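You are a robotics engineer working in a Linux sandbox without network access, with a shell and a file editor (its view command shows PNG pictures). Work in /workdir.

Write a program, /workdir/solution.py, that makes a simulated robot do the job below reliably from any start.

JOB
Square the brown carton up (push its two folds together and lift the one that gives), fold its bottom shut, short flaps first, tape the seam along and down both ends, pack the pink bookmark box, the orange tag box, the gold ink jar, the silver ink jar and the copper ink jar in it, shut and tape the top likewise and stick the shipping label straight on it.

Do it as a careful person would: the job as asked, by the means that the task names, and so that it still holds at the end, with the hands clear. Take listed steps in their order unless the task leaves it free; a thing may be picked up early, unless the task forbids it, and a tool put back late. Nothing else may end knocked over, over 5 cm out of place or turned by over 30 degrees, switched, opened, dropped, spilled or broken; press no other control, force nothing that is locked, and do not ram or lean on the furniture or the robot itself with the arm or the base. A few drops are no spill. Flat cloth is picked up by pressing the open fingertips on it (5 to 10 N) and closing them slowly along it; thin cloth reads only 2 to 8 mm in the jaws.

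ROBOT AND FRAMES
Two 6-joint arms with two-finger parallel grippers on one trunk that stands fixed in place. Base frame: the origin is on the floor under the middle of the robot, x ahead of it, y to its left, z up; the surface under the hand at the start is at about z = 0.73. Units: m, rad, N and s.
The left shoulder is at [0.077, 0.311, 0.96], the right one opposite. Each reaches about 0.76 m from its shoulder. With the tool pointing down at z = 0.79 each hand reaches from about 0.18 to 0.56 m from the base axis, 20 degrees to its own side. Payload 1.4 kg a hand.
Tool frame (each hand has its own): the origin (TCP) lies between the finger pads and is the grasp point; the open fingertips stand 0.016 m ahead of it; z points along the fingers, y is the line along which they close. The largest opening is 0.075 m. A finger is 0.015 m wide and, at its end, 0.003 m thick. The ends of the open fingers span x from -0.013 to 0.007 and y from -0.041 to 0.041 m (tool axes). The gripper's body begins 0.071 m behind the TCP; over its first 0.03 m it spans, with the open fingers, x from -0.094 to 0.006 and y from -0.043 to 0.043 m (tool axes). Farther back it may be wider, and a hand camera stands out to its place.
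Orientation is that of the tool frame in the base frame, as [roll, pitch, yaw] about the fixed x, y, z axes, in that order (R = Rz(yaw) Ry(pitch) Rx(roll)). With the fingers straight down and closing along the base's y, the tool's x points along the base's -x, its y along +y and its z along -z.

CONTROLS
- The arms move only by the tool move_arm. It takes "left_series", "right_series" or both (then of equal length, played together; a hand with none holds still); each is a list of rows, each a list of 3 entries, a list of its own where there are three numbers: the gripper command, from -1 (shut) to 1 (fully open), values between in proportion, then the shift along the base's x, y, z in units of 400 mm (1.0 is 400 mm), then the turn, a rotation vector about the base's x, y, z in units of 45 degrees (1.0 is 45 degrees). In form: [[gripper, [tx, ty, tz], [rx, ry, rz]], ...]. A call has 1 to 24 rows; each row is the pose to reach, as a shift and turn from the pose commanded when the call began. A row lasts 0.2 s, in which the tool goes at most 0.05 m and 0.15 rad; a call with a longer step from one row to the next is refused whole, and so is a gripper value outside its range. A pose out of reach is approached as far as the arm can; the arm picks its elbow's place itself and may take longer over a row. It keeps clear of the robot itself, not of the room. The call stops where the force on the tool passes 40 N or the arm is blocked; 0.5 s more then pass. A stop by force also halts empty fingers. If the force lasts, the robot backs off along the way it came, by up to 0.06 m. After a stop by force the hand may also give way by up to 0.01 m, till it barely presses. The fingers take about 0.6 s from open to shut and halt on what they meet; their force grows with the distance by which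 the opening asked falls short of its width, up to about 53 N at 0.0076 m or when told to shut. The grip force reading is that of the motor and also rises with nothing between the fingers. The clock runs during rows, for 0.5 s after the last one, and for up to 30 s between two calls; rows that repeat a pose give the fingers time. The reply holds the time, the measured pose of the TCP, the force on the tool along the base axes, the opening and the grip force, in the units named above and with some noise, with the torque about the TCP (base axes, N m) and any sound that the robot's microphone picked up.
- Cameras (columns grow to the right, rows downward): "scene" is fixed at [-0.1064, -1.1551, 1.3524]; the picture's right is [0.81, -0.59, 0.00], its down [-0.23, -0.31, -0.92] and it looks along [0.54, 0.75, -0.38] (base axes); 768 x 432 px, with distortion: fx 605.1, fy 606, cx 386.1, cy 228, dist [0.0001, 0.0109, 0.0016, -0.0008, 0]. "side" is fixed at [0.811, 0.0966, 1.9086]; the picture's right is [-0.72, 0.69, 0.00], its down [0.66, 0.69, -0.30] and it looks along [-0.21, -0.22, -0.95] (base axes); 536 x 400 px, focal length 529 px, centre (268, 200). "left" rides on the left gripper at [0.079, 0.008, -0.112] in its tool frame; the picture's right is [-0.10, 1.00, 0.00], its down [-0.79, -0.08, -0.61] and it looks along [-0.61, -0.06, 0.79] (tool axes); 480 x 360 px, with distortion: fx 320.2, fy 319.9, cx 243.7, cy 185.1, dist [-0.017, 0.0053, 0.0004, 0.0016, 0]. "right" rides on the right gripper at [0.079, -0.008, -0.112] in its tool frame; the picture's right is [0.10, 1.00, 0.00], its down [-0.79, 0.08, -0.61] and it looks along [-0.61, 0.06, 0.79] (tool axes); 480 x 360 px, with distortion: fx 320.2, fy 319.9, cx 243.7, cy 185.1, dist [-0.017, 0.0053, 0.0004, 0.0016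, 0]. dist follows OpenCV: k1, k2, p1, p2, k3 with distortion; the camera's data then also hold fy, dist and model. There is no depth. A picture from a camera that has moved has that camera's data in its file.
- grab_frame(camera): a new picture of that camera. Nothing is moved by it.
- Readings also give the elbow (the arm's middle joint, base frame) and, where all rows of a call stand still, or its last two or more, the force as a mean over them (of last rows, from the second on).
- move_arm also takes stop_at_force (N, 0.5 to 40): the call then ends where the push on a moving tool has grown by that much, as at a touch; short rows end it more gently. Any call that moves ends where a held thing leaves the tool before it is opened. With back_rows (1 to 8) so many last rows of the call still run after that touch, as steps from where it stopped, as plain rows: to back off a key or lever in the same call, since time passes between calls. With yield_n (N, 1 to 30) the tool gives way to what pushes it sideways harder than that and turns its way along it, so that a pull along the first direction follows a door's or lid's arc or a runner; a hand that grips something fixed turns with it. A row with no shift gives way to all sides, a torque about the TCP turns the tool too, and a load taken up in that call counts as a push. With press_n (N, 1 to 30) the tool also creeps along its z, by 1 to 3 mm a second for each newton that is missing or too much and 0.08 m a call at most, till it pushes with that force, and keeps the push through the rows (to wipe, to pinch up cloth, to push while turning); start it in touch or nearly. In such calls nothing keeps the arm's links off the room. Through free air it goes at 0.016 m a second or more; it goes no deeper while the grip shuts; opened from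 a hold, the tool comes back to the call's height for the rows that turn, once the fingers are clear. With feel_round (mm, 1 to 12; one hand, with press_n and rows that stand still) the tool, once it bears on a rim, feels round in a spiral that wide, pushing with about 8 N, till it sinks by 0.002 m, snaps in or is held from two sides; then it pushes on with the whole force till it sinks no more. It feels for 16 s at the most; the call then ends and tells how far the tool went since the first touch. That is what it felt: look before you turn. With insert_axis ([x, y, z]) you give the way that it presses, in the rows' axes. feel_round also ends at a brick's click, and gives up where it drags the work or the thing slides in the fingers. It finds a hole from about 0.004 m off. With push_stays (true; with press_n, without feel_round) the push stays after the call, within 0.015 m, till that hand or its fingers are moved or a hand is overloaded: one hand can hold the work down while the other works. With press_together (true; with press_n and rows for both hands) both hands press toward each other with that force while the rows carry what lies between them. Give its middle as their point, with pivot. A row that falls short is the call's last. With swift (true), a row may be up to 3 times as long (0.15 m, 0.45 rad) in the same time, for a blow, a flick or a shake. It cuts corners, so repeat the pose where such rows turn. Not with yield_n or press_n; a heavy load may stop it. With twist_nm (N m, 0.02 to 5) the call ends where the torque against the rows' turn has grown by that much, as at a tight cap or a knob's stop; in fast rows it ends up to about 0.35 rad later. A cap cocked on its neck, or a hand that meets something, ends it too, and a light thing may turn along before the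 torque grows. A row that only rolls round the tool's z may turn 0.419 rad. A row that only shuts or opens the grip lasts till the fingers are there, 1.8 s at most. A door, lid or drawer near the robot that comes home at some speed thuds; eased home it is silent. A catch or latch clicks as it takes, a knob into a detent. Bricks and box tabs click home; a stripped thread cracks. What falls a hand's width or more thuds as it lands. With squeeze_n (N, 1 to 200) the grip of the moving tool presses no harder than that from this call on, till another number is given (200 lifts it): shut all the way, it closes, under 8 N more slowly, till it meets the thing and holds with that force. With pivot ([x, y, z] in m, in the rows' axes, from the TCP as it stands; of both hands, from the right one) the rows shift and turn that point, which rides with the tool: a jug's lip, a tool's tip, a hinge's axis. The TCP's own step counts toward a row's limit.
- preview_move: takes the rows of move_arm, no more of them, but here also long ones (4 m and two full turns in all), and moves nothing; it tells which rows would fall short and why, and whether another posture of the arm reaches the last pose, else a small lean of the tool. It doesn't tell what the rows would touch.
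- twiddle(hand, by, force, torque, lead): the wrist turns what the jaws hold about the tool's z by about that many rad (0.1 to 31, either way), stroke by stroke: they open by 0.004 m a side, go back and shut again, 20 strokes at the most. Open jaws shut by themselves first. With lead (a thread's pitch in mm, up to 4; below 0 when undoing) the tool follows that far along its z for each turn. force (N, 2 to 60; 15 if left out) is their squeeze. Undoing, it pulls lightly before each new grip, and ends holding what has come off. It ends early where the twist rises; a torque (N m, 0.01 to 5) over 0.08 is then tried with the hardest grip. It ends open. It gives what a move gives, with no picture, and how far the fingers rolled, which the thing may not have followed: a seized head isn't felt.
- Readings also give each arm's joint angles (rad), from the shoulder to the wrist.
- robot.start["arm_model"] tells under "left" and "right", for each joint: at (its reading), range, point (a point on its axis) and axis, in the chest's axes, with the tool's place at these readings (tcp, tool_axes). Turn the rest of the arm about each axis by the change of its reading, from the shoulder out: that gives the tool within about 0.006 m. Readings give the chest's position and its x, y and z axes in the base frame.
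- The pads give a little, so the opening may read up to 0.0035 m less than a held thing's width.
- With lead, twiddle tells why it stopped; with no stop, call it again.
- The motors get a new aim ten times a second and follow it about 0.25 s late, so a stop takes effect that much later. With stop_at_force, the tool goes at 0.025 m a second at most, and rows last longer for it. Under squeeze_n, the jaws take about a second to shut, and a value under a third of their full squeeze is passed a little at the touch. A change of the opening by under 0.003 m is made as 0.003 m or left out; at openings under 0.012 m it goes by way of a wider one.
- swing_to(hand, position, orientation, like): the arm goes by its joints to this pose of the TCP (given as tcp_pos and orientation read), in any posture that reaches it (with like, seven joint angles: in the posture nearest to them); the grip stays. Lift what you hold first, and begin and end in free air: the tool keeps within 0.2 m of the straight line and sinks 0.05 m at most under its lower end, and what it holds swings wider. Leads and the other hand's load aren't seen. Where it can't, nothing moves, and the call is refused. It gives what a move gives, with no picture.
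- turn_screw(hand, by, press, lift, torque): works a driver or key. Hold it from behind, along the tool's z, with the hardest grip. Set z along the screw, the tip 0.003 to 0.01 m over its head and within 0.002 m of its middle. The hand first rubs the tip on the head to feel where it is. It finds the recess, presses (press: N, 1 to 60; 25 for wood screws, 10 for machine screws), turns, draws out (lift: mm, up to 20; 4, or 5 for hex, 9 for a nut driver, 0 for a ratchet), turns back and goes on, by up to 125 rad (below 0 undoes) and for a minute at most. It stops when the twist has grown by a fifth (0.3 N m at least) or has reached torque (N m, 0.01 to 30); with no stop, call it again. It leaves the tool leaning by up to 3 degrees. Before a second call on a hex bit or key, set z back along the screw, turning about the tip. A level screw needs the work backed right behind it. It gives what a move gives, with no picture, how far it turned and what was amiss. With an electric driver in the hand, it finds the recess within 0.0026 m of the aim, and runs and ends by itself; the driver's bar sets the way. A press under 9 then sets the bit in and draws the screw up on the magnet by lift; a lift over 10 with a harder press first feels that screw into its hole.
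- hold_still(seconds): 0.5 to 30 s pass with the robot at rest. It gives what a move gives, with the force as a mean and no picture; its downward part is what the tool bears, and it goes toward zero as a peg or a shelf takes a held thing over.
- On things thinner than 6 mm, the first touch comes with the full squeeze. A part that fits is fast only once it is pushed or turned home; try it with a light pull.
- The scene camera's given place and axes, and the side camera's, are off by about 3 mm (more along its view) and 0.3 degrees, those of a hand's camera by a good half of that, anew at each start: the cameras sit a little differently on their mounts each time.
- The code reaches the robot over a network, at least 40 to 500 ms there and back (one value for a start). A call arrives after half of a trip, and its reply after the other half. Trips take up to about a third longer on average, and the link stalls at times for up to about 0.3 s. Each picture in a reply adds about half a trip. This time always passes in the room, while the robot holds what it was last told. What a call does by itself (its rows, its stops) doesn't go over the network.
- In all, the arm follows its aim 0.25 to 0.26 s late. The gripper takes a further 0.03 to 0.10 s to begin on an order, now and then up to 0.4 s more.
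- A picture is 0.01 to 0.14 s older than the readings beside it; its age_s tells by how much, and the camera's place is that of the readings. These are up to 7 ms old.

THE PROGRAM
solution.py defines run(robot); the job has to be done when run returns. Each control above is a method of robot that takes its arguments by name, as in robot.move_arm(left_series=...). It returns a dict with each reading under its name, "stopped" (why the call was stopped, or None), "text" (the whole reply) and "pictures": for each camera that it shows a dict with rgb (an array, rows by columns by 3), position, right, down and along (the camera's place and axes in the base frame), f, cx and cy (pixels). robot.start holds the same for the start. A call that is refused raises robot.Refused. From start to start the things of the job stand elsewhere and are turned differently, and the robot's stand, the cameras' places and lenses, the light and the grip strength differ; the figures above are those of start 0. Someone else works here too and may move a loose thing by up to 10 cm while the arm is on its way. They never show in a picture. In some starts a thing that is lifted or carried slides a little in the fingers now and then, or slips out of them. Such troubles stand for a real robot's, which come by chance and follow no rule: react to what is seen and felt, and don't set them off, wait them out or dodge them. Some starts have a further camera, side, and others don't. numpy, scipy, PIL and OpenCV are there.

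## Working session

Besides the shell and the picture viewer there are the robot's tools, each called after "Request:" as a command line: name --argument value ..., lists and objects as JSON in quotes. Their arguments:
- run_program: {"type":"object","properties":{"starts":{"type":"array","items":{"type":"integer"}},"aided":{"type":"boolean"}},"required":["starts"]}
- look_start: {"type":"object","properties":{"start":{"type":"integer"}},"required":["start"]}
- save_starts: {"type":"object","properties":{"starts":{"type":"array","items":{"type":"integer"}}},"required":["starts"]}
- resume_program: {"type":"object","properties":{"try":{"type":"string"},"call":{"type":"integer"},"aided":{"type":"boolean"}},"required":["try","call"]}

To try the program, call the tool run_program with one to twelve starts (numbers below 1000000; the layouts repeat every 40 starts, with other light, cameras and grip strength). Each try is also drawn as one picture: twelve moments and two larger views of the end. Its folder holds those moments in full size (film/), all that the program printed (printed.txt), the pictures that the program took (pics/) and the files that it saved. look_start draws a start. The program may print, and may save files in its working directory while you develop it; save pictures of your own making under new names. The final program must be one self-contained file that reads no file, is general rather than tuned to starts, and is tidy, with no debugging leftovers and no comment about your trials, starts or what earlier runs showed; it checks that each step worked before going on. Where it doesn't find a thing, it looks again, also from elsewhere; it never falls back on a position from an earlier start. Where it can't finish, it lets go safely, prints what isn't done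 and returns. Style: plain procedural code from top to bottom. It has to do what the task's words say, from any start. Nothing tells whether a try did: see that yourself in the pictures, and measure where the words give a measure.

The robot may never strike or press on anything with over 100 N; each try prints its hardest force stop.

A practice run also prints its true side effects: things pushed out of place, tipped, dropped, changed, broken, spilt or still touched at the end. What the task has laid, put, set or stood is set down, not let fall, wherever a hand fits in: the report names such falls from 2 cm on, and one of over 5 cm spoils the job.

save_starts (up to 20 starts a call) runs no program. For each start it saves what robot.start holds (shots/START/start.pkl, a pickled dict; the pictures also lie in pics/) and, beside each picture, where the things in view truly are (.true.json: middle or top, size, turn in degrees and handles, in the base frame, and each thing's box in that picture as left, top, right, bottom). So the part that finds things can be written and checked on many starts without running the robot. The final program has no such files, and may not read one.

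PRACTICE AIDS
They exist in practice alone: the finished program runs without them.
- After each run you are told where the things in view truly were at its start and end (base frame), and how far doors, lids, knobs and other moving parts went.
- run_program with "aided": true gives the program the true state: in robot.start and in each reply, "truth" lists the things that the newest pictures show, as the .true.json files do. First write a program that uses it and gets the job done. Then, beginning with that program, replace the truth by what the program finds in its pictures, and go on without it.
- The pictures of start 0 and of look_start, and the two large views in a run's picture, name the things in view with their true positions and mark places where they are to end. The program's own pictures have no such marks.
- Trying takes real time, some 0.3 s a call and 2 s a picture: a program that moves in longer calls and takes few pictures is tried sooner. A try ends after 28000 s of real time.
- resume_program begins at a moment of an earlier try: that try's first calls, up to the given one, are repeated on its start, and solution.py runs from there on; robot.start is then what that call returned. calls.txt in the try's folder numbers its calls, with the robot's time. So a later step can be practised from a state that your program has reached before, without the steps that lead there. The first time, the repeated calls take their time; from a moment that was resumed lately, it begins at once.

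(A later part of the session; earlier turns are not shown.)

```bash
cd /workdir; mkdir -p tools v; cat > tools/truth.py <<'E'
import json,glob,pickle
def things(s):
    d={}
    for f in glob.glob(f'/workdir/shots/{s}/pics/*.true.json'):
        for t in json.load(open(f))['things']:
            t=dict(t); t.pop('box',None)
            d[t['name']]=t
    return d
def start(s): return pickle.load(open(f'/workdir/shots/{s}/start.pkl','rb'))
E
python3 -c "
import sys; sys.path.insert(0,'tools')
from truth import *
names=set()
for s in range(40):
    d=things(s); names|=set(d)
    st=start(s)
    print(s, list(st['pictures']), st['left_tcp_pos'], st['right_tcp_pos'], st['chest position'])
    for n,t in d.items():
        if 'size' in t: print('    ',n,t.get('centre',t.get('top')),t['size'],t['yaw'],t.get('foot_top_z'))
print(names)
" | head -220
```

```text
0 ['scene', 'right', 'left', 'side'] [0.3335, 0.5114, 0.9484] [0.3576, -0.1631, 0.9448] [0.0, 0.0, 0.9601]
     brown carton [0.503, -0.152, 0.732] [0.22, 0.101, 0.004] -91.0 [0.73, 0.733]
     pink bookmark box [0.391, 0.108, 0.746] [0.16, 0.056, 0.024] -94.0 [0.734, 0.758]
     brown carton inside [0.459, -0.151, 0.808] [0.208, 0.138] -91.0 None
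     orange tag box [0.476, 0.102, 0.75] [0.11, 0.055, 0.032] -94.0 [0.734, 0.766]
     gold ink jar [0.558, 0.16, 0.754] [0.039, 0.039, 0.04] -94.0 [0.734, 0.774]
     silver ink jar [0.554, 0.096, 0.754] [0.039, 0.039, 0.04] -94.0 [0.734, 0.774]
     copper ink jar [0.549, 0.032, 0.754] [0.039, 0.039, 0.04] -94.0 [0.734, 0.774]
     shipping label [0.65, 0.035, 0.805] [0.076, 0.1, 0.0] -85.0 [0.804, 0.806]
1 ['scene', 'right', 'left', 'side'] [0.3438, 0.4988, 0.9468] [0.3477, -0.1853, 0.945] [0.0001, 0.0, 0.9599]
     brown carton [0.481, -0.198, 0.732] [0.22, 0.101, 0.004] -62.0 [0.73, 0.733]
     pink bookmark box [0.393, 0.101, 0.746] [0.16, 0.056, 0.024] -86.0 [0.734, 0.758]
     brown carton inside [0.442, -0.219, 0.808] [0.208, 0.138] -62.0 None
     orange tag box [0.478, 0.107, 0.75] [0.11, 0.055, 0.032] -86.0 [0.734, 0.766]
     gold ink jar [0.551, 0.177, 0.754] [0.039, 0.039, 0.04] -86.0 [0.734, 0.774]
     silver ink jar [0.556, 0.113, 0.754] [0.039, 0.039, 0.04] -86.0 [0.734, 0.774]
     copper ink jar [0.56, 0.049, 0.754] [0.039, 0.039, 0.04] -86.0 [0.734, 0.774]
     shipping label [0.688, 0.034, 0.805] [0.076, 0.1, 0.0] -76.0 [0.804, 0.806]
2 ['scene', 'right', 'left', 'side'] [0.3116, 0.5396, 0.9468] [0.3034, -0.1386, 0.9792] [0.0001, 0.0001, 0.96]
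     brown carton [0.481, -0.097, 0.732] [0.22, 0.101, 0.004] -74.0 [0.73, 0.733]
     pink bookmark box [0.392, 0.152, 0.746] [0.16, 0.056, 0.024] -89.0 [0.734, 0.758]
     brown carton inside [0.438, -0.109, 0.808] [0.208, 0.138] -74.0 None
     orange tag box [0.477, 0.153, 0.75] [0.11, 0.055, 0.032] -89.0 [0.734, 0.766]
     gold ink jar [0.554, 0.217, 0.754] [0.039, 0.039, 0.04] -89.0 [0.734, 0.774]
     silver ink jar [0.555, 0.153, 0.754] [0.039, 0.039, 0.04] -89.0 [0.734, 0.774]
     copper ink jar [0.556, 0.089, 0.754] [0.039, 0.039, 0.04] -89.0 [0.734, 0.774]
     shipping label [0.691, 0.084, 0.805] [0.076, 0.1, 0.0] -95.0 [0.804, 0.806]
3 ['scene', 'right', 'left', 'side'] [0.3164, 0.0986, 0.9728] [0.2955, -0.1529, 0.9915] [0.0001, -0.0, 0.9602]
     brown carton [0.407, -0.175, 0.732] [0.22, 0.101, 0.004] -95.0 [0.73, 0.733]
     pink bookmark box [0.293, 0.115, 0.746] [0.16, 0.056, 0.024] -91.0 [0.734, 0.758]
     brown carton inside [0.363, -0.171, 0.808] [0.208, 0.138] -95.0 None
     orange tag box [0.378, 0.114, 0.75] [0.11, 0.055, 0.032] -91.0 [0.734, 0.766]
     gold ink jar [0.457, 0.177, 0.754] [0.039, 0.039, 0.04] -91.0 [0.734, 0.774]
     silver ink jar [0.456, 0.113, 0.754] [0.039, 0.039, 0.04] -91.0 [0.734, 0.774]
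     copper ink jar [0.456, 0.049, 0.754] [0.039, 0.039, 0.04] -91.0 [0.734, 0.774]
     shipping label [0.568, 0.048, 0.805] [0.076, 0.1, 0.0] -95.0 [0.804, 0.806]
     order tray [0.373, 0.114, 0.735] [0.2, 0.25, 0.01] -91.0 [0.73, 0.74]
4 ['scene', 'right', 'left', 'side'] [0.2683, 0.4522, 0.9756] [0.2851, -0.1715, 0.9891] [-0.0001, -0.0001, 0.9598]
     brown carton [0.41, -0.155, 0.732] [0.22, 0.101, 0.004] -90.0 [0.73, 0.733]
     pink bookmark box [0.335, 0.105, 0.746] [0.16, 0.056, 0.024] -90.0 [0.734, 0.758]
     brown carton inside [0.365, -0.155, 0.808] [0.208, 0.138] -90.0 None
     orange tag box [0.42, 0.105, 0.75] [0.11, 0.055, 0.032] -90.0 [0.734, 0.766]
     gold ink jar [0.498, 0.169, 0.754] [0.039, 0.039, 0.04] -90.0 [0.734, 0.774]
     silver ink jar [0.498, 0.105, 0.754] [0.039, 0.039, 0.04] -90.0 [0.734, 0.774]
     copper ink jar [0.498, 0.041, 0.754] [0.039, 0.039, 0.04] -90.0 [0.734, 0.774]
     shipping label [0.627, 0.04, 0.805] [0.076, 0.1, 0.0] -90.0 [0.804, 0.806]
5 ['scene', 'right', 'left', 'side'] [0.2674, 0.4536, 0.9889] [0.2938, -0.1568, 1.0217] [-0.0001, 0.0001, 0.9598]
     brown carton [0.422, -0.149, 0.732] [0.22, 0.101, 0.004] -81.0 [0.73, 0.733]
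     pink bookmark box [0.39, 0.114, 0.746] [0.16, 0.056, 0.024] -92.0 [0.734, 0.758]
     brown carton inside [0.378, -0.156, 0.808] [0.208, 0.138] -81.0 None
     orange tag box [0.475, 0.111, 0.75] [0.11, 0.055, 0.032] -92.0 [0.734, 0.766]
     gold ink jar [0.555, 0.172, 0.754] [0.039, 0.039, 0.04] -92.0 [0.734, 0.774]
     silver ink jar [0.553, 0.108, 0.754] [0.039, 0.039, 0.04] -92.0 [0.734, 0.774]
     copper ink jar [0.55, 0.044, 0.754] [0.039, 0.039, 0.04] -92.0 [0.734, 0.774]
     shipping label [0.677, 0.04, 0.805] [0.076, 0.1, 0.0] -90.0 [0.804, 0.806]
6 ['scene', 'right', 'left', 'side'] [0.2861, 0.4316, 0.9912] [0.2973, -0.1503, 1.0194] [-0.0001, 0.0002, 0.96]
     brown carton [0.389, -0.191, 0.732] [0.22, 0.101, 0.004] -59.0 [0.73, 0.733]
     pink bookmark box [0.329, 0.063, 0.746] [0.16, 0.056, 0.024] -89.0 [0.734, 0.758]
     brown carton inside [0.351, -0.214, 0.808] [0.208, 0.138] -59.0 None
     orange tag box [0.414, 0.065, 0.75] [0.11, 0.055, 0.032] -89.0 [0.734, 0.766]
     gold ink jar [0.491, 0.131, 0.754] [0.039, 0.039, 0.04] -89.0 [0.734, 0.774]
     silver ink jar [0.492, 0.067, 0.754] [0.039, 0.039, 0.04] -89.0 [0.734, 0.774]
     copper ink jar [0.494, 0.003, 0.754] [0.039, 0.039, 0.04] -89.0 [0.734, 0.774]
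     shipping label [0.602, -0.019, 0.805] [0.076, 0.1, 0.0] -83.0 [0.804, 0.806]
     order tray [0.409, 0.065, 0.735] [0.2, 0.25, 0.01] -89.0 [0.73, 0.74]
7 ['scene', 'right', 'left', 'side'] [0.3143, 0.1064, 0.9718] [0.2983, -0.1495, 0.97] [0.0002, -0.0, 0.96]
     pink bookmark box [0.335, 0.105, 0.746] [0.16, 0.056, 0.024] -90.0 [0.734, 0.758]
     brown carton inside [0.42, -0.142, 0.808] [0.208, 0.138] -102.0 None
     orange tag box [0.42, 0.105, 0.75] [0.11, 0.055, 0.032] -90.0 [0.734, 0.766]
     gold ink jar [0.498, 0.169, 0.754] [0.039, 0.039, 0.04] -90.0 [0.734, 0.774]
     silver ink jar [0.498, 0.105, 0.754] [0.039, 0.039, 0.04] -90.0 [0.734, 0.774]
     copper ink jar [0.498, 0.041, 0.754] [0.039, 0.039, 0.04] -90.0 [0.734, 0.774]
     shipping label [0.627, 0.04, 0.805] [0.076, 0.1, 0.0] -90.0 [0.804, 0.806]
     order tray [0.415, 0.105, 0.735] [0.2, 0.25, 0.01] -90.0 [0.73, 0.74]
8 ['scene', 'right', 'left', 'side'] [0.2535, 0.4768, 1.0116] [0.3067, -0.1344, 1.0135] [0.0001, -0.0003, 0.9599]
     brown carton [0.433, -0.096, 0.732] [0.22, 0.101, 0.004] -64.0 [0.73, 0.733]
     pink bookmark box [0.385, 0.155, 0.746] [0.16, 0.056, 0.024] -90.0 [0.734, 0.758]
     brown carton inside [0.393, -0.116, 0.808] [0.208, 0.138] -64.0 None
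     orange tag box [0.47, 0.155, 0.75] [0.11, 0.055, 0.032] -90.0 [0.734, 0.766]
     gold ink jar [0.548, 0.219, 0.754] [0.039, 0.039, 0.04] -90.0 [0.734, 0.774]
     silver ink jar [0.548, 0.155, 0.754] [0.039, 0.039, 0.04] -90.0 [0.734, 0.774]
     copper ink jar [0.548, 0.091, 0.754] [0.039, 0.039, 0.04] -90.0 [0.734, 0.774]
     shipping label [0.677, 0.09, 0.805] [0.076, 0.1, 0.0] -90.0 [0.804, 0.806]
9 ['scene', 'right', 'left', 'side'] [0.3238, 0.528, 0.947] [0.3613, -0.1552, 0.9447] [-0.0002, -0.0, 0.9599]
     brown carton [0.491, -0.145, 0.732] [0.22, 0.101, 0.004] -88.0 [0.73, 0.733]
     pink bookmark box [0.393, 0.133, 0.746] [0.16, 0.056, 0.024] -88.0 [0.734, 0.758]
     brown carton inside [0.446, -0.146, 0.808] [0.208, 0.138] -88.0 None
     orange tag box [0.478, 0.136, 0.75] [0.11, 0.055, 0.032] -88.0 [0.734, 0.766]
     gold ink jar [0.554, 0.203, 0.754] [0.039, 0.039, 0.04] -88.0 [0.734, 0.774]
     silver ink jar [0.556, 0.139, 0.754] [0.039, 0.039, 0.04] -88.0 [0.734, 0.774]
     copper ink jar [0.558, 0.075, 0.754] [0.039, 0.039, 0.04] -88.0 [0.734, 0.774]
     shipping label [0.649, 0.086, 0.805] [0.076, 0.1, 0.0] -90.0 [0.804, 0.806]
10 ['scene', 'right', 'left', 'side'] [0.3366, 0.5089, 0.945] [0.2868, -0.1689, 1.02] [-0.0001, -0.0001, 0.9603]
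     brown carton [0.409, -0.17, 0.732] [0.22, 0.101, 0.004] -84.0 [0.73, 0.733]
     pink bookmark box [0.343, 0.115, 0.746] [0.16, 0.056, 0.024] -91.0 [0.734, 0.758]
     brown carton inside [0.365, -0.174, 0.808] [0.208, 0.138] -84.0 None
     orange tag box [0.428, 0.114, 0.75] [0.11, 0.055, 0.032] -91.0 [0.734, 0.766]
     gold ink jar [0.507, 0.176, 0.754] [0.039, 0.039, 0.04] -91.0 [0.734, 0.774]
     silver ink jar [0.506, 0.112, 0.754] [0.039, 0.039, 0.04] -91.0 [0.734, 0.774]
     copper ink jar [0.505, 0.048, 0.754] [0.039, 0.039, 0.04] -91.0 [0.734, 0.774]
     shipping label [0.64, 0.039, 0.805] [0.076, 0.1, 0.0] -92.0 [0.804, 0.806]
11 ['scene', 'right', 'left', 'side'] [0.2945, 0.4077, 0.9714] [0.3231, -0.2262, 0.9733] [-0.0001, -0.0, 0.9601]
     pink bookmark box [0.289, 0.049, 0.746] [0.16, 0.056, 0.024] -93.0 [0.734, 0.758]
     brown carton inside [0.28, -0.253, 0.808] [0.208, 0.138] -78.0 None
     orange tag box [0.374, 0.044, 0.75] [0.11, 0.055, 0.032] -93.0 [0.734, 0.766]
     gold ink jar [0.455, 0.103, 0.754] [0.039, 0.039, 0.04] -93.0 [0.734, 0.774]
     silver ink jar [0.452, 0.039, 0.754] [0.039, 0.039, 0.04] -93.0 [0.734, 0.774]
     copper ink jar [0.448, -0.025, 0.754] [0.039, 0.039, 0.04] -93.0 [0.734, 0.774]
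     shipping label [0.566, -0.001, 0.805] [0.076, 0.1, 0.0] -104.0 [0.804, 0.806]
12 ['scene', 'right', 'left', 'side'] [0.2961, 0.5559, 0.9463] [0.3173, -0.0966, 0.9452] [0.0001, -0.0001, 0.9599]
     pink bookmark box [0.433, 0.177, 0.746] [0.16, 0.056, 0.024] -86.0 [0.734, 0.758]
     brown carton inside [0.454, -0.072, 0.808] [0.208, 0.138] -77.0 None
     orange tag box [0.518, 0.182, 0.75] [0.11, 0.055, 0.032] -86.0 [0.734, 0.766]
     gold ink jar [0.592, 0.251, 0.754] [0.039, 0.039, 0.04] -86.0 [0.734, 0.774]
     silver ink jar [0.596, 0.188, 0.754] [0.039, 0.039, 0.04] -86.0 [0.734, 0.774]
     copper ink jar [0.6, 0.124, 0.754] [0.039, 0.039, 0.04] -86.0 [0.734, 0.774]
     shipping label [0.707, 0.145, 0.805] [0.076, 0.1, 0.0] -105.0 [0.804, 0.806]
13 ['scene', 'right', 'left', 'side'] [0.312, 0.1155, 0.9451] [0.2868, -0.1637, 0.9913] [0.0001, -0.0001, 0.96]
     brown carton [0.386, -0.185, 0.732] [0.22, 0.101, 0.004] -96.0 [0.73, 0.733]
     pink bookmark box [0.331, 0.064, 0.746] [0.16, 0.056, 0.024] -90.0 [0.734, 0.758]
     brown carton inside [0.341, -0.18, 0.808] [0.208, 0.138] -96.0 None
     orange tag box [0.416, 0.065, 0.75] [0.11, 0.055, 0.032] -90.0 [0.734, 0.766]
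     gold ink jar [0.494, 0.13, 0.754] [0.039, 0.039, 0.04] -90.0 [0.734, 0.774]
     silver ink jar [0.494, 0.066, 0.754] [0.039, 0.039, 0.04] -90.0 [0.734, 0.774]
     copper ink jar [0.495, 0.002, 0.754] [0.039, 0.039, 0.04] -90.0 [0.734, 0.774]
     shipping label [0.622, -0.008, 0.805] [0.076, 0.1, 0.0] -106.0 [0.804, 0.806]
     order tray [0.411, 0.065, 0.735] [0.2, 0.25, 0.01] -90.0 [0.73, 0.74]
14 ['scene', 'right', 'left', 'side'] [0.24, 0.4892, 0.9817] [0.3073, -0.1202, 0.9452] [-0.0001, 0.0, 0.9599]
     brown carton [0.469, -0.074, 0.732] [0.22, 0.101, 0.004] -90.0 [0.73, 0.733]
     pink bookmark box [0.387, 0.193, 0.746] [0.16, 0.056, 0.024] -88.0 [0.734, 0.758]
     brown carton inside [0.424, -0.074, 0.808] [0.208, 0.138] -90.0 None
     orange tag box [0.471, 0.197, 0.75] [0.11, 0.055, 0.032] -88.0 [0.734, 0.766]
     gold ink jar [0.547, 0.264, 0.754] [0.039, 0.039, 0.04] -88.0 [0.734, 0.774]
     silver ink jar [0.549, 0.2, 0.754] [0.039, 0.039, 0.04] -88.0 [0.734, 0.774]
     copper ink jar [0.552, 0.136, 0.754] [0.039, 0.039, 0.04] -88.0 [0.734, 0.774]
     shipping label [0.665, 0.121, 0.805] [0.076, 0.1, 0.0] -66.0 [0.804, 0.806]
15 ['scene', 'right', 'left', 'side'] [0.3058, 0.1391, 1.0106] [0.3705, -0.2109, 0.9444] [0.0001, -0.0, 0.9598]
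     brown carton [0.342, -0.151, 0.732] [0.22, 0.101, 0.004] -104.0 [0.73, 0.733]
     pink bookmark box [0.283, 0.087, 0.746] [0.16, 0.056, 0.024] -88.0 [0.734, 0.758]
     brown carton inside [0.299, -0.14, 0.808] [0.208, 0.138] -104.0 None
     orange tag box [0.368, 0.089, 0.75] [0.11, 0.055, 0.032] -88.0 [0.734, 0.766]
     gold ink jar [0.444, 0.155, 0.754] [0.039, 0.039, 0.04] -88.0 [0.734, 0.774]
     silver ink jar [0.445, 0.091, 0.754] [0.039, 0.039, 0.04] -88.0 [0.734, 0.774]
     copper ink jar [0.447, 0.027, 0.754] [0.039, 0.039, 0.04] -88.0 [0.734, 0.774]
     shipping label [0.596, 0.038, 0.805] [0.076, 0.1, 0.0] -91.0 [0.804, 0.806]
16 ['scene', 'right', 'left', 'side'] [0.3156, 0.5374, 0.9464] [0.3016, -0.1429, 0.9794] [-0.0, -0.0, 0.96]
     brown carton [0.479, -0.11, 0.732] [0.22, 0.101, 0.004] -77.0 [0.73, 0.733]
     pink bookmark box [0.437, 0.147, 0.746] [0.16, 0.056, 0.024] -88.0 [0.734, 0.758]
     brown carton inside [0.435, -0.12, 0.808] [0.208, 0.138] -77.0 None
     orange tag box [0.522, 0.15, 0.75] [0.11, 0.055, 0.032] -88.0 [0.734, 0.766]
     gold ink jar [0.597, 0.217, 0.754] [0.039, 0.039, 0.04] -88.0 [0.734, 0.774]
     silver ink jar [0.6, 0.153, 0.754] [0.039, 0.039, 0.04] -88.0 [0.734, 0.774]
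     copper ink jar [0.603, 0.089, 0.754] [0.039, 0.039, 0.04] -88.0 [0.734, 0.774]
     shipping label [0.744, 0.092, 0.805] [0.076, 0.1, 0.0] -87.0 [0.804, 0.806]
17 ['scene', 'right', 'left', 'side'] [0.2985, 0.3985, 0.9634] [0.3546, -0.2822, 0.9647] [0.0, 0.0001, 0.9599]
     pink bookmark box [0.278, 0.007, 0.746] [0.16, 0.056, 0.024] -90.0 [0.734, 0.758]
     brown carton inside [0.307, -0.238, 0.808] [0.208, 0.138] -99.0 None
     orange tag box [0.363, 0.006, 0.75] [0.11, 0.055, 0.032] -90.0 [0.734, 0.766]
     gold ink jar [0.441, 0.07, 0.754] [0.039, 0.039, 0.04] -90.0 [0.734, 0.774]
     silver ink jar [0.441, 0.006, 0.754] [0.039, 0.039, 0.04] -90.0 [0.734, 0.774]
     copper ink jar [0.441, -0.058, 0.754] [0.039, 0.039, 0.04] -90.0 [0.734, 0.774]
     shipping label [0.586, -0.064, 0.805] [0.076, 0.1, 0.0] -92.0 [0.804, 0.806]
18 ['scene', 'right', 'left', 'side'] [0.3195, 0.104, 0.9443] [0.3187, -0.2334, 0.9435] [0.0001, -0.0, 0.9598]
     brown carton [0.403, -0.201, 0.732] [0.22, 0.101, 0.004] -104.0 [0.73, 0.733]
     pink bookmark box [0.338, 0.05, 0.746] [0.16, 0.056, 0.024] -92.0 [0.734, 0.758]
     brown carton inside [0.36, -0.19, 0.808] [0.208, 0.138] -104.0 None
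     orange tag box [0.423, 0.047, 0.75] [0.11, 0.055, 0.032] -92.0 [0.734, 0.766]
     gold ink jar [0.503, 0.109, 0.754] [0.039, 0.039, 0.04] -92.0 [0.734, 0.774]
     silver ink jar [0.501, 0.045, 0.754] [0.039, 0.039, 0.04] -92.0 [0.734, 0.774]
     copper ink jar [0.499, -0.019, 0.754] [0.039, 0.039, 0.04] -92.0 [0.734, 0.774]
     shipping label [0.653, -0.008, 0.805] [0.076, 0.1, 0.0] -93.0 [0.804, 0.806]
     order tray [0.418, 0.047, 0.735] [0.2, 0.25, 0.01] -92.0 [0.73, 0.74]
19 ['scene', 'right', 'left', 'side'] [0.3126, 0.5433, 0.9484] [0.3222, -0.0854, 0.945] [0.0002, -0.0, 0.9599]
     brown carton [0.46, -0.105, 0.732] [0.22, 0.101, 0.004] -90.0 [0.73, 0.733]
     pink bookmark box [0.385, 0.155, 0.746] [0.16, 0.056, 0.024] -90.0 [0.734, 0.758]
     brown carton inside [0.415, -0.105, 0.808] [0.208, 0.138] -90.0 None
     orange tag box [0.47, 0.155, 0.75] [0.11, 0.055, 0.032] -90.0 [0.734, 0.766]
     gold ink jar [0.548, 0.219, 0.754] [0.039, 0.039, 0.04] -90.0 [0.734, 0.774]
     silver ink jar [0.548, 0.155, 0.754] [0.039, 0.039, 0.04] -90.0 [0.734, 0.774]
     copper ink jar [0.548, 0.091, 0.754] [0.039, 0.039, 0.04] -90.0 [0.734, 0.774]
     shipping label [0.677, 0.09, 0.805] [0.076, 0.1, 0.0] -90.0 [0.804, 0.806]
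20 ['scene', 'right', 'left', 'side'] [0.3368, 0.2107, 0.945] [0.3073, -0.1259, 0.9891] [-0.0001, 0.0001, 0.96]
     brown carton [0.397, -0.085, 0.732] [0.22, 0.101, 0.004] -102.0 [0.73, 0.733]
     pink bookmark box [0.341, 0.164, 0.746] [0.16, 0.056, 0.024] -91.0 [0.734, 0.758]
     brown carton inside [0.354, -0.075, 0.808] [0.208, 0.138] -102.0 None
     orange tag box [0.426, 0.163, 0.75] [0.11, 0.055, 0.032] -91.0 [0.734, 0.766]
     gold ink jar [0.504, 0.226, 0.754] [0.039, 0.039, 0.04] -91.0 [0.734, 0.774]
     silver ink jar [0.504, 0.162, 0.754] [0.039, 0.039, 0.04] -91.0 [0.734, 0.774]
     copper ink jar [0.503, 0.098, 0.754] [0.039, 0.039, 0.04] -91.0 [0.734, 0.774]
     shipping label [0.6, 0.093, 0.805] [0.076, 0.1, 0.0] -100.0 [0.804, 0.806]
     order tray [0.421, 0.163, 0.735] [0.2, 0.25, 0.01] -91.0 [0.73, 0.74]
21 ['scene', 'right', 'left', 'side'] [0.3645, 0.1543, 0.9449] [0.299, -0.1435, 1.0166] [0.0, 0.0001, 0.96]
     brown carton [0.479, -0.189, 0.732] [0.22, 0.101, 0.004] -91.0 [0.73, 0.733]
     pink bookmark box [0.395, 0.085, 0.746] [0.16, 0.056, 0.024] -83.0 [0.734, 0.758]
     brown carton inside [0.435, -0.188, 0.808] [0.208, 0.138] -91.0 None
     orange tag box [0.479, 0.095, 0.75] [0.11, 0.055, 0.032] -83.0 [0.734, 0.766]
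     gold ink jar [0.55, 0.167, 0.754] [0.039, 0.039, 0.04] -83.0 [0.734, 0.774]
     silver ink jar [0.557, 0.104, 0.754] [0.039, 0.039, 0.04] -83.0 [0.734, 0.774]
     copper ink jar [0.564, 0.04, 0.754] [0.039, 0.039, 0.04] -83.0 [0.734, 0.774]
     shipping label [0.669, 0.048, 0.805] [0.076, 0.1, 0.0] -97.0 [0.804, 0.806]
     order tray [0.475, 0.094, 0.735] [0.2, 0.25, 0.01] -83.0 [0.73, 0.74]
22 ['scene', 'right', 'left', 'side'] [0.3048, 0.137, 0.9951] [0.2571, -0.0884, 1.0029] [-0.0, 0.0002, 0.96]
     brown carton [0.439, -0.134, 0.732] [0.22, 0.101, 0.004] -79.0 [0.73, 0.733]
     pink bookmark box [0.345, 0.162, 0.746] [0.16, 0.056, 0.024] -94.0 [0.734, 0.758]
     brown carton inside [0.395, -0.143, 0.808] [0.208, 0.138] -79.0 None
     orange tag box [0.429, 0.157, 0.75] [0.11, 0.055, 0.032] -94.0 [0.734, 0.766]
     gold ink jar [0.511, 0.216, 0.754] [0.039, 0.039, 0.04] -94.0 [0.734, 0.774]
     silver ink jar [0.507, 0.152, 0.754] [0.039, 0.039, 0.04] -94.0 [0.734, 0.774]
     copper ink jar [0.503, 0.088, 0.754] [0.039, 0.039, 0.04] -94.0 [0.734, 0.774]
     shipping label [0.617, 0.084, 0.805] [0.076, 0.1, 0.0] -90.0 [0.804, 0.806]
     order tray [0.424, 0.157, 0.735] [0.2, 0.25, 0.01] -94.0 [0.73, 0.74]
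23 ['scene', 'right', 'left', 'side'] [0.2864, 0.4291, 0.9887] [0.3231, -0.2247, 0.9446] [0.0001, -0.0001, 0.9599]
     brown carton [0.373, -0.184, 0.732] [0.22, 0.101, 0.004] -91.0 [0.73, 0.733]
     pink bookmark box [0.278, 0.048, 0.746] [0.16, 0.056, 0.024] -91.0 [0.734, 0.758]
     brown carton inside [0.328, -0.183, 0.808] [0.208, 0.138] -91.0 None
     orange tag box [0.363, 0.047, 0.75] [0.11, 0.055, 0.032] -91.0 [0.734, 0.766]
     gold ink jar [0.442, 0.109, 0.754] [0.039, 0.039, 0.04] -91.0 [0.734, 0.774]
     silver ink jar [0.441, 0.045, 0.754] [0.039, 0.039, 0.04] -91.0 [0.734, 0.774]
     copper ink jar [0.439, -0.019, 0.754] [0.039, 0.039, 0.04] -91.0 [0.734, 0.774]
     shipping label [0.557, -0.015, 0.805] [0.076, 0.1, 0.0] -83.0 [0.804, 0.806]Exception ignored on flushing sys.stdout:
BrokenPipeError: [Errno 32] Broken pipe
```

```bash
cd /workdir; python3 -c "
import sys; sys.path.insert(0,'tools')
from truth import *
import cv2, numpy as np
for cam in ['scene','side']:
  for k in range(4):
    ims=[cv2.resize(start(s)['pictures'][cam]['rgb'],(640,360) if cam=='scene' else (536,400)) for s in range(k*9,k*9+9)]
    cv2.imwrite(f'v/{cam}{k}.png',np.vstack([np.hstack(ims[i*3:i*3+3]) for i in range(3)])[:,:,::-1])
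im=start(0)['pictures']['scene']['rgb']
cv2.imwrite('v/a.png',cv2.resize(im[120:432,200:700],None,fx=3,fy=3,interpolation=cv2.INTER_CUBIC)[:,:,::-1])
"
```

```text
(no output)
```

View /workdir/v/scene0.png

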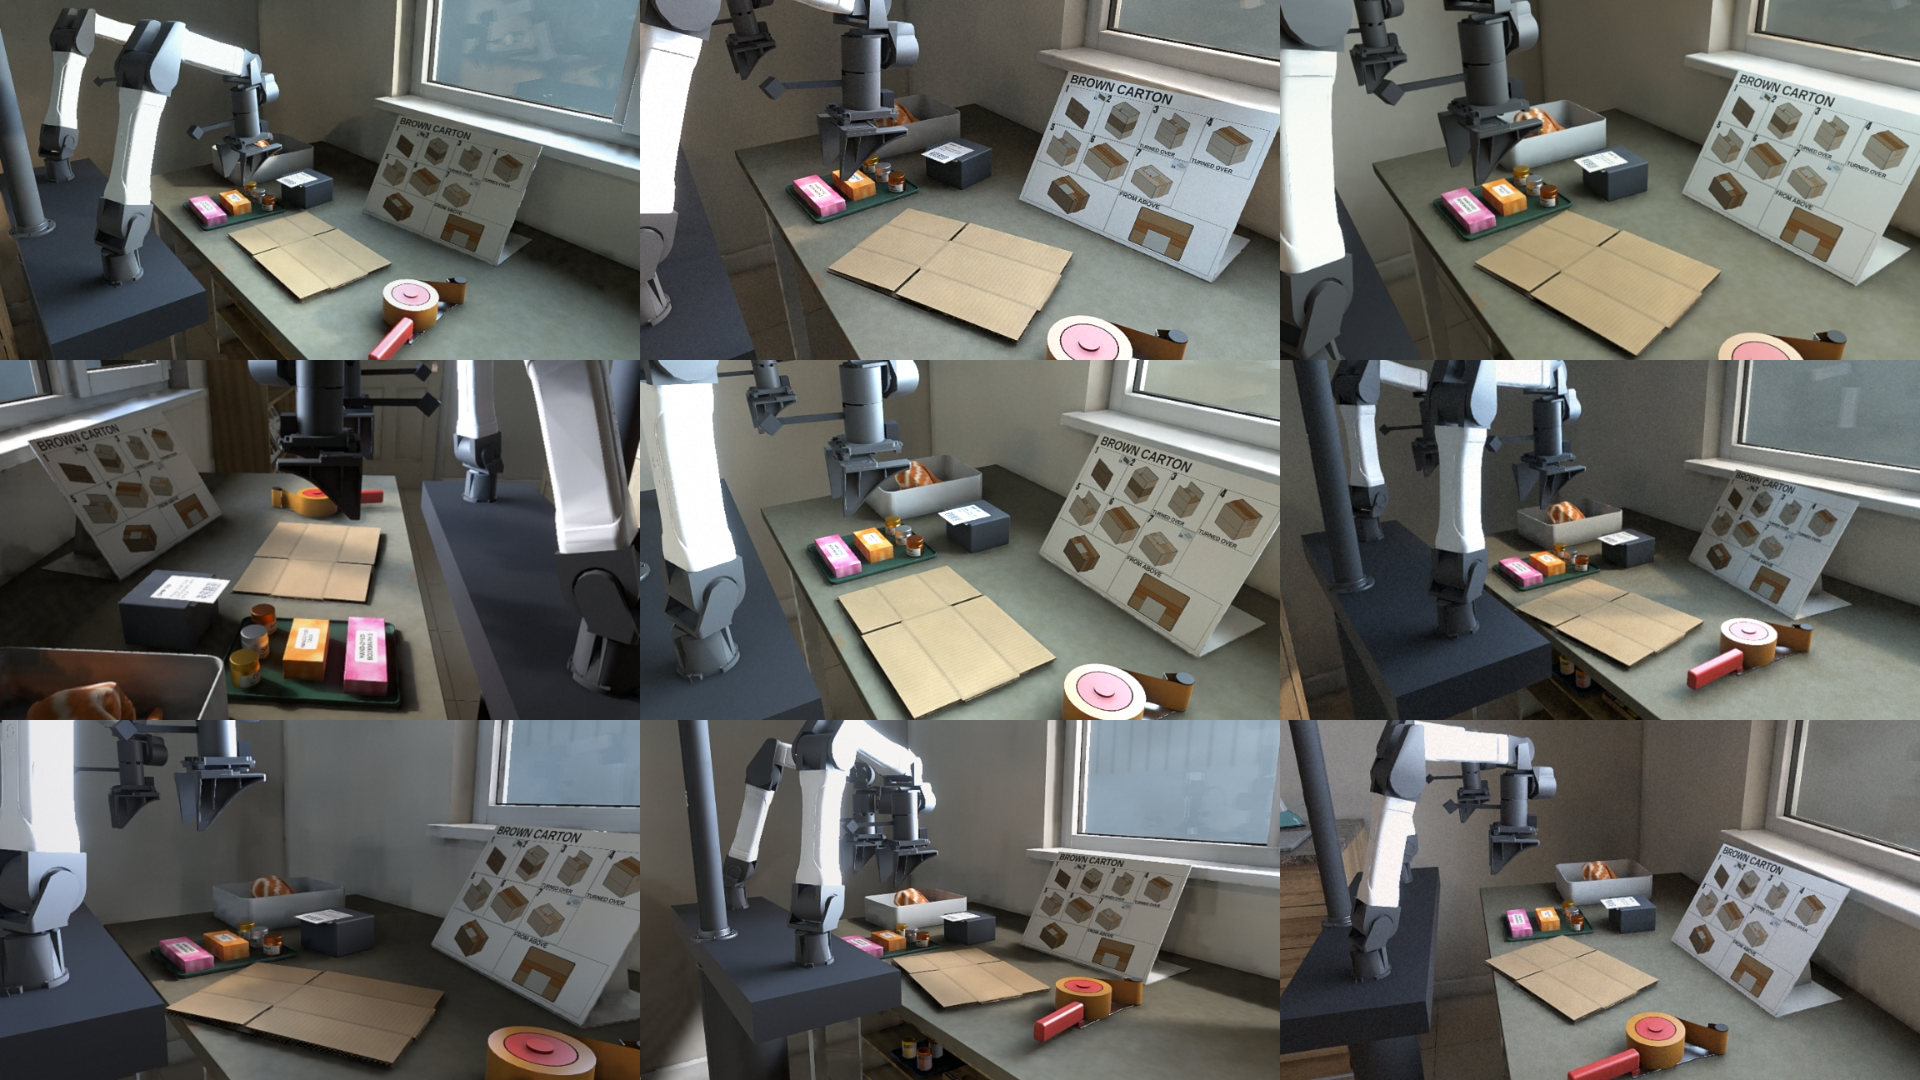

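View /workdir/v/side0.png

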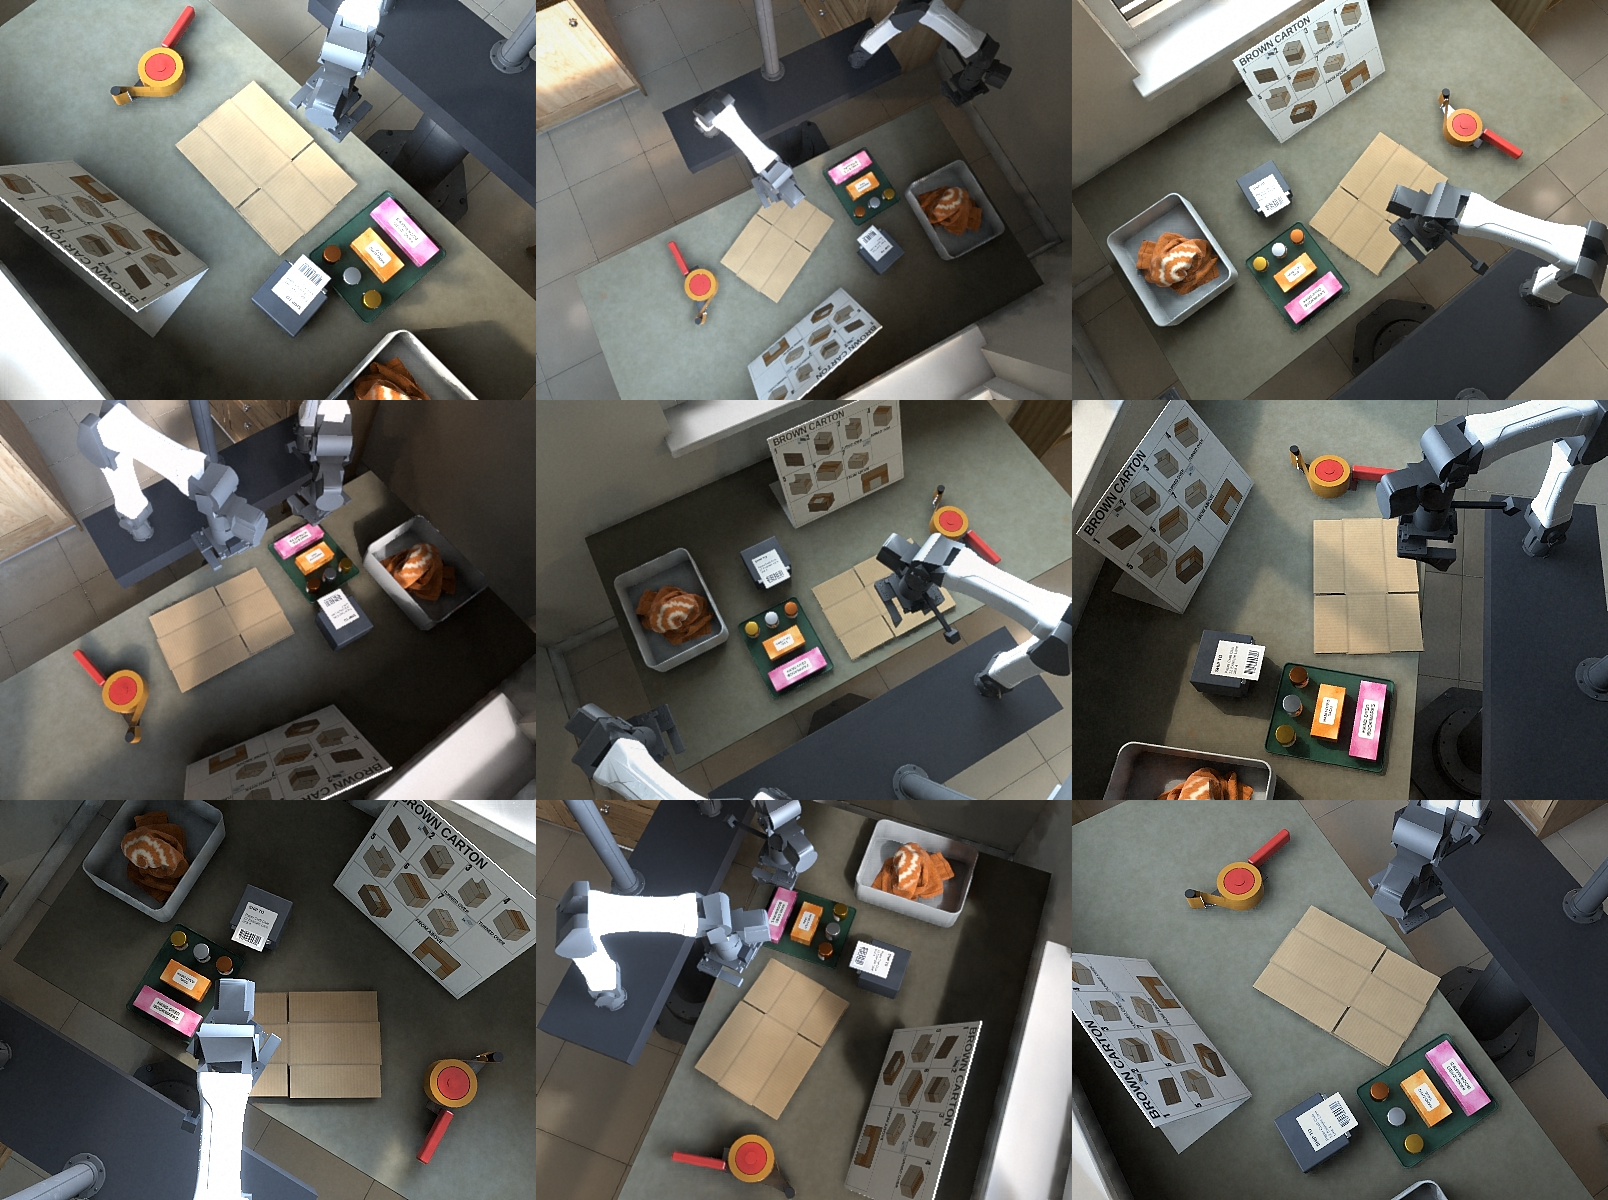

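View /workdir/v/a.png

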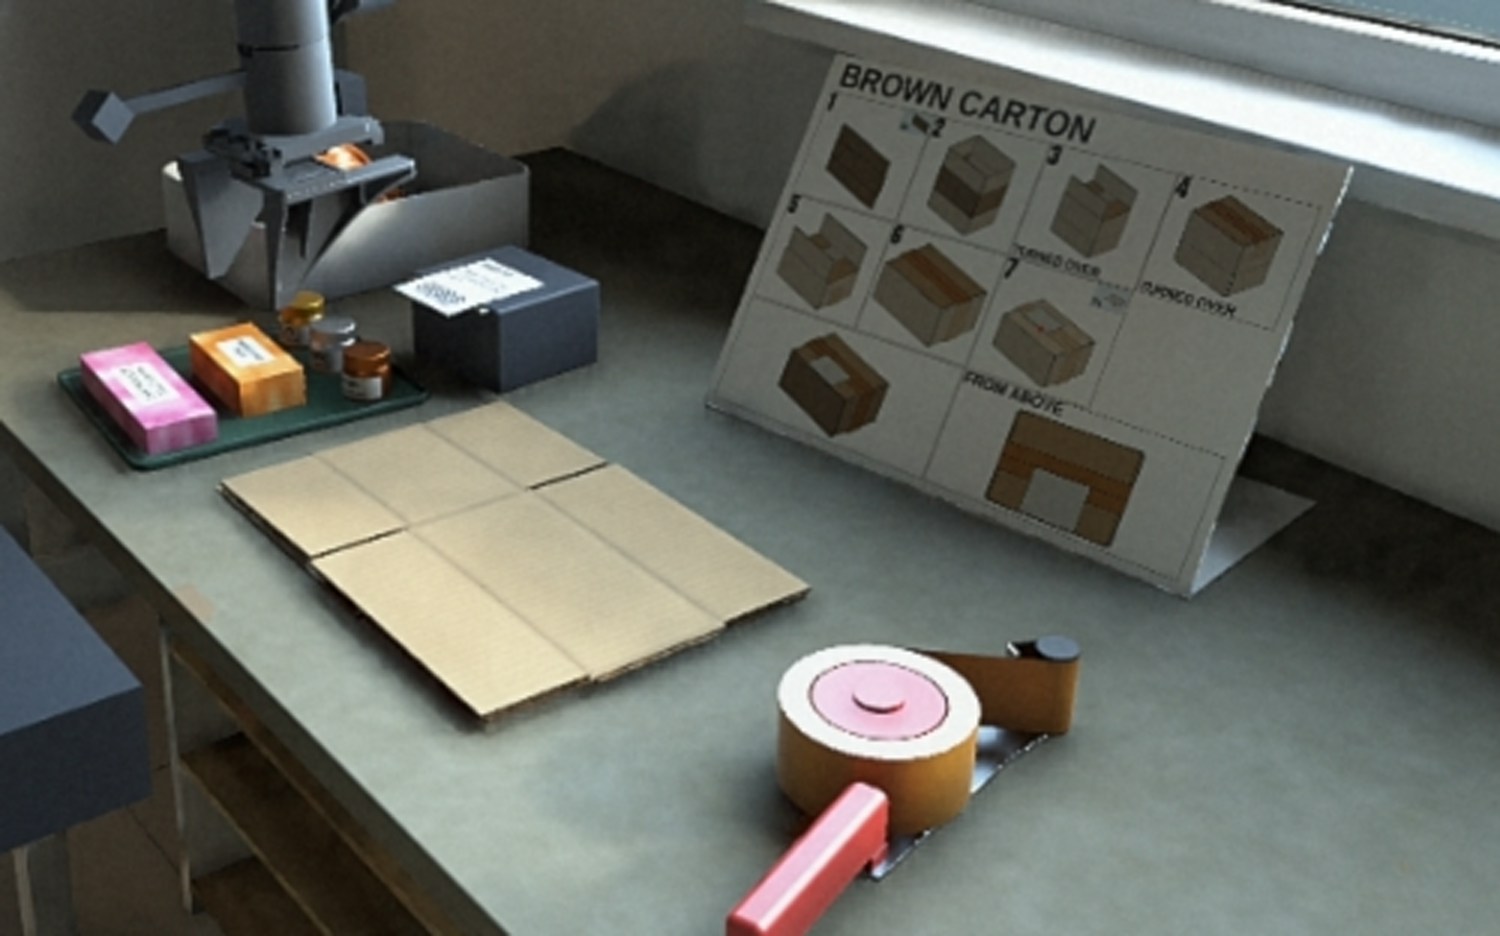

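```bash
cd /workdir; python3 -c "
import sys; sys.path.insert(0,'tools')
from truth import *
import numpy as np
names={}
for s in range(40):
    d=things(s)
    for n in d: names.setdefault(n,[]).append(s)
for n,v in names.items(): print(n,len(v))
print([s for s in range(40) if 'side' not in start(s)['pictures']])
seen=set()
for s in range(40):
    d=things(s)
    for n,t in d.items():
        if n not in seen and (n not in things(0)):
            seen.add(n); print(s,t)
for s in range(40):
    d=things(s); c=d['brown carton inside']; p=d['pink bookmark box']; l=d.get('shipping label',{'centre':None,'yaw':None})
    g=[t for n,t in d.items() if 'tape' in n]
    sc=start(s)['pictures']['scene']
    print(s,c['top'][:2],c['yaw'],p['centre'][:2],p['yaw'],l['centre'],l['yaw'],[(t['centre'],t.get('yaw')) for t in g],sc['position'].round(2),sc['rgb'].shape[:2],round(sc['f']))
"
```

```text
brown carton 31
pink bookmark box 40
brown carton inside 40
orange tag box 40
gold ink jar 40
silver ink jar 40
copper ink jar 40
shipping label 40
brown carton left bottom flap 40
brown carton front bottom flap 40
brown carton back bottom flap 40
brown carton left wall 40
brown carton right bottom flap 30
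brown carton back wall 39
brown carton right wall 19
brown carton left top flap 35
brown carton front top flap 25
order tray 15
brown carton back top flap 5
orange t-shirt 1
[]
1 {'name': 'brown carton front top flap', 'centre': [0.56, -0.157, 0.732], 'handles': [[0.586, -0.143, 0.732]], 'moves': 'turns', 'axis': [0.47, -0.88, 0.0], 'pivot': [0.526, -0.175, 0.732], 'now': 0.0, 'shut_open': [90.0, 0.0]}
3 {'name': 'order tray', 'centre': [0.373, 0.114, 0.735], 'size': [0.2, 0.25, 0.01], 'yaw': -91.0, 'tilt': 0, 'foot_top_z': [0.73, 0.74]}
11 {'name': 'brown carton back top flap', 'centre': [0.442, -0.373, 0.741], 'handles': [[0.471, -0.366, 0.741]], 'moves': 'turns', 'axis': [-0.21, 0.98, 0.0], 'pivot': [0.405, -0.38, 0.741], 'now': 0.0, 'shut_open': [90.0, 0.0]}
34 {'name': 'orange t-shirt', 'centre': [0.601, 0.253, 0.766], 'corners': [[0.501, 0.182, 0.737], [0.55, 0.152, 0.738], [0.718, 0.3, 0.742], [0.645, 0.352, 0.736]], 'top_z': 0.845, 'own_corners': [[0.605, 0.174, 0.735], [0.597, 0.246, 0.735], [0.699, 0.302, 0.735], [0.524, 0.198, 0.735]], 'lies_open': 0.21, 'neck': [0.624, 0.337, 0.739]}
0 [0.459, -0.151] -91.0 [0.391, 0.108] -94.0 [0.65, 0.035, 0.805] -85.0 [] [-0.11 -1.16  1.35] (432, 768) 605
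1 [0.442, -0.219] -62.0 [0.393, 0.101] -86.0 [0.688, 0.034, 0.805] -76.0 [] [ 0.14 -0.89  1.26] (432, 768) 596
2 [0.438, -0.109] -74.0 [0.392, 0.152] -89.0 [0.691, 0.084, 0.805] -95.0 [] [ 0.09 -0.78  1.27] (432, 768) 605
3 [0.363, -0.171] -95.0 [0.293, 0.115] -91.0 [0.568, 0.048, 0.805] -95.0 [] [0.3  0.73 1.16] (432, 768) 605
4 [0.365, -0.155] -90.0 [0.335, 0.105] -90.0 [0.627, 0.04, 0.805] -90.0 [] [ 0.09 -0.87  1.27] (432, 768) 587
5 [0.378, -0.156] -81.0 [0.39, 0.114] -92.0 [0.677, 0.04, 0.805] -90.0 [] [-0.2  -1.06  1.28] (432, 768) 605
6 [0.351, -0.214] -59.0 [0.329, 0.063] -89.0 [0.602, -0.019, 0.805] -83.0 [] [ 0.05 -0.9   1.05] (432, 768) 605
7 [0.42, -0.142] -102.0 [0.335, 0.105] -90.0 [0.627, 0.04, 0.805] -90.0 [] [-0.23 -1.15  1.14] (432, 768) 605
8 [0.393, -0.116] -64.0 [0.385, 0.155] -90.0 [0.677, 0.09, 0.805] -90.0 [] [ 0.25 -1.24  1.31] (432, 768) 605
9 [0.446, -0.146] -88.0 [0.393, 0.133] -88.0 [0.649, 0.086, 0.805] -90.0 [] [ 0.02 -0.78  1.14] (432, 768) 605
10 [0.365, -0.174] -84.0 [0.343, 0.115] -91.0 [0.64, 0.039, 0.805] -92.0 [] [-0.05 -1.21  1.22] (432, 768) 605
11 [0.28, -0.253] -78.0 [0.289, 0.049] -93.0 [0.566, -0.001, 0.805] -104.0 [] [ 0.31 -1.06  1.08] (432, 768) 602
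12 [0.454, -0.072] -77.0 [0.433, 0.177] -86.0 [0.707, 0.145, 0.805] -105.0 [] [ 0.18 -1.19  1.29] (432, 768) 605
13 [0.341, -0.18] -96.0 [0.331, 0.064] -90.0 [0.622, -0.008, 0.805] -106.0 [] [ 0.18 -1.09  1.07] (432, 768) 605
14 [0.424, -0.074] -90.0 [0.387, 0.193] -88.0 [0.665, 0.121, 0.805] -66.0 [] [ 0.15 -0.77  1.12] (432, 768) 585
15 [0.299, -0.14] -104.0 [0.283, 0.087] -88.0 [0.596, 0.038, 0.805] -91.0 [] [0.27 0.69 1.23] (432, 768) 605
16 [0.435, -0.12] -77.0 [0.437, 0.147] -88.0 [0.744, 0.092, 0.805] -87.0 [] [-0.2  -1.    1.35] (432, 768) 605
17 [0.307, -0.238] -99.0 [0.278, 0.007] -90.0 [0.586, -0.064, 0.805] -92.0 [] [ 0.11 -0.95  1.24] (432, 768) 537
18 [0.36, -0.19] -104.0 [0.338, 0.05] -92.0 [0.653, -0.008, 0.805] -93.0 [] [ 0.27 -1.04  1.09] (432, 768) 605
19 [0.415, -0.105] -90.0 [0.385, 0.155] -90.0 [0.677, 0.09, 0.805] -90.0 [] [-0.12 -0.7   1.18] (432, 768) 605
20 [0.354, -0.075] -102.0 [0.341, 0.164] -91.0 [0.6, 0.093, 0.805] -100.0 [] [ 0.25 -0.88  1.16] (432, 768) 604
21 [0.435, -0.188] -91.0 [0.395, 0.085] -83.0 [0.669, 0.048, 0.805] -97.0 [] [-0.12 -0.67  1.04] (432, 768) 605
22 [0.395, -0.143] -79.0 [0.345, 0.162] -94.0 [0.617, 0.084, 0.805] -90.0 [] [-0.04 -0.77  1.28] (432, 768) 605
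23 [0.328, -0.183] -91.0 [0.278, 0.048] -91.0 [0.557, -0.015, 0.805] -83.0 [] [ 0.12 -0.95  1.13] (432, 768) 605
24 [0.456, -0.162] -83.0 [0.435, 0.105] -90.0 [0.747, 0.03, 0.805] -69.0 [] [-0.04 -0.66  1.3 ] (432, 768) 587
25 [0.402, -0.131] -101.0 [0.385, 0.162] -98.0 [0.674, 0.084, 0.805] -84.0 [] [ 0.3  -0.9   1.22] (432, 768) 555
26 [0.421, -0.137] 5.0 [0.34, 0.206] -92.0 [0.637, 0.125, 0.805] -70.0 [] [ 0.49 -0.93  1.1 ] (432, 768) 605
27 [0.362, -0.134] -90.0 [0.38, 0.106] -89.0 [0.678, 0.043, 0.805] -90.0 [] [-0.12 -0.8   1.14] (432, 768) 605
28 [0.336, -0.251] -86.0 [0.286, 0.007] -90.0 [0.56, -0.053, 0.805] -98.0 [] [-0.07 -0.97  1.16] (432, 768) 605
29 [0.317, -0.263] -93.0 [0.337, -0.015] -87.0 [0.652, -0.069, 0.805] -77.0 [] [ 0.17 -1.05  1.12] (432, 768) 605
30 [0.468, -0.108] -72.0 [0.393, 0.149] -90.0 [0.663, 0.102, 0.805] -105.0 [] [ 0.25 -1.23  1.32] (432, 768) 605
31 [0.474, -0.181] -83.0 [0.485, 0.105] -90.0 [0.753, 0.05, 0.805] -109.0 [] [ 0.08 -1.21  1.34] (432, 768) 605
32 [0.356, -0.195] -106.0 [0.292, 0.047] -85.0 [0.602, -0.018, 0.805] -92.0 [] [0.13 0.67 1.05] (432, 768) 605
33 [0.333, -0.037] -100.0 [0.33, 0.194] -90.0 [0.655, 0.155, 0.805] -115.0 [] [0.2  0.83 1.06] (432, 768) 605
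34 [0.364, -0.295] -52.0 [0.285, 0.005] -90.0 [0.58, -0.073, 0.805] -83.0 [] [ 0.22 -1.01  1.21] (432, 768) 593
35 [0.37, -0.161] -82.0 [0.392, 0.08] -85.0 [0.672, 0.033, 0.805] -72.0 [] [-0.09 -0.78  1.24] (432, 768) 605
36 [0.465, -0.155] -90.0 [0.435, 0.105] -90.0 [0.727, 0.04, 0.805] -90.0 [] [ 0.35 -0.94  1.26] (432, 768) 568
37 [0.415, -0.155] -90.0 [0.385, 0.105] -90.0 [0.677, 0.04, 0.805] -90.0 [] [-0.02 -0.84  1.13] (432, 768) 605
38 [0.465, -0.155] -90.0 [0.435, 0.105] -90.0 [0.727, 0.04, 0.805] -90.0 [] [-0.05 -0.79  1.08] (432, 768) 605
39 [0.415, -0.155] -90.0 [0.385, 0.105] -90.0 [0.677, 0.04, 0.805] -90.0 [] [-0.11 -0.77  1.11] (432, 768) 605
```

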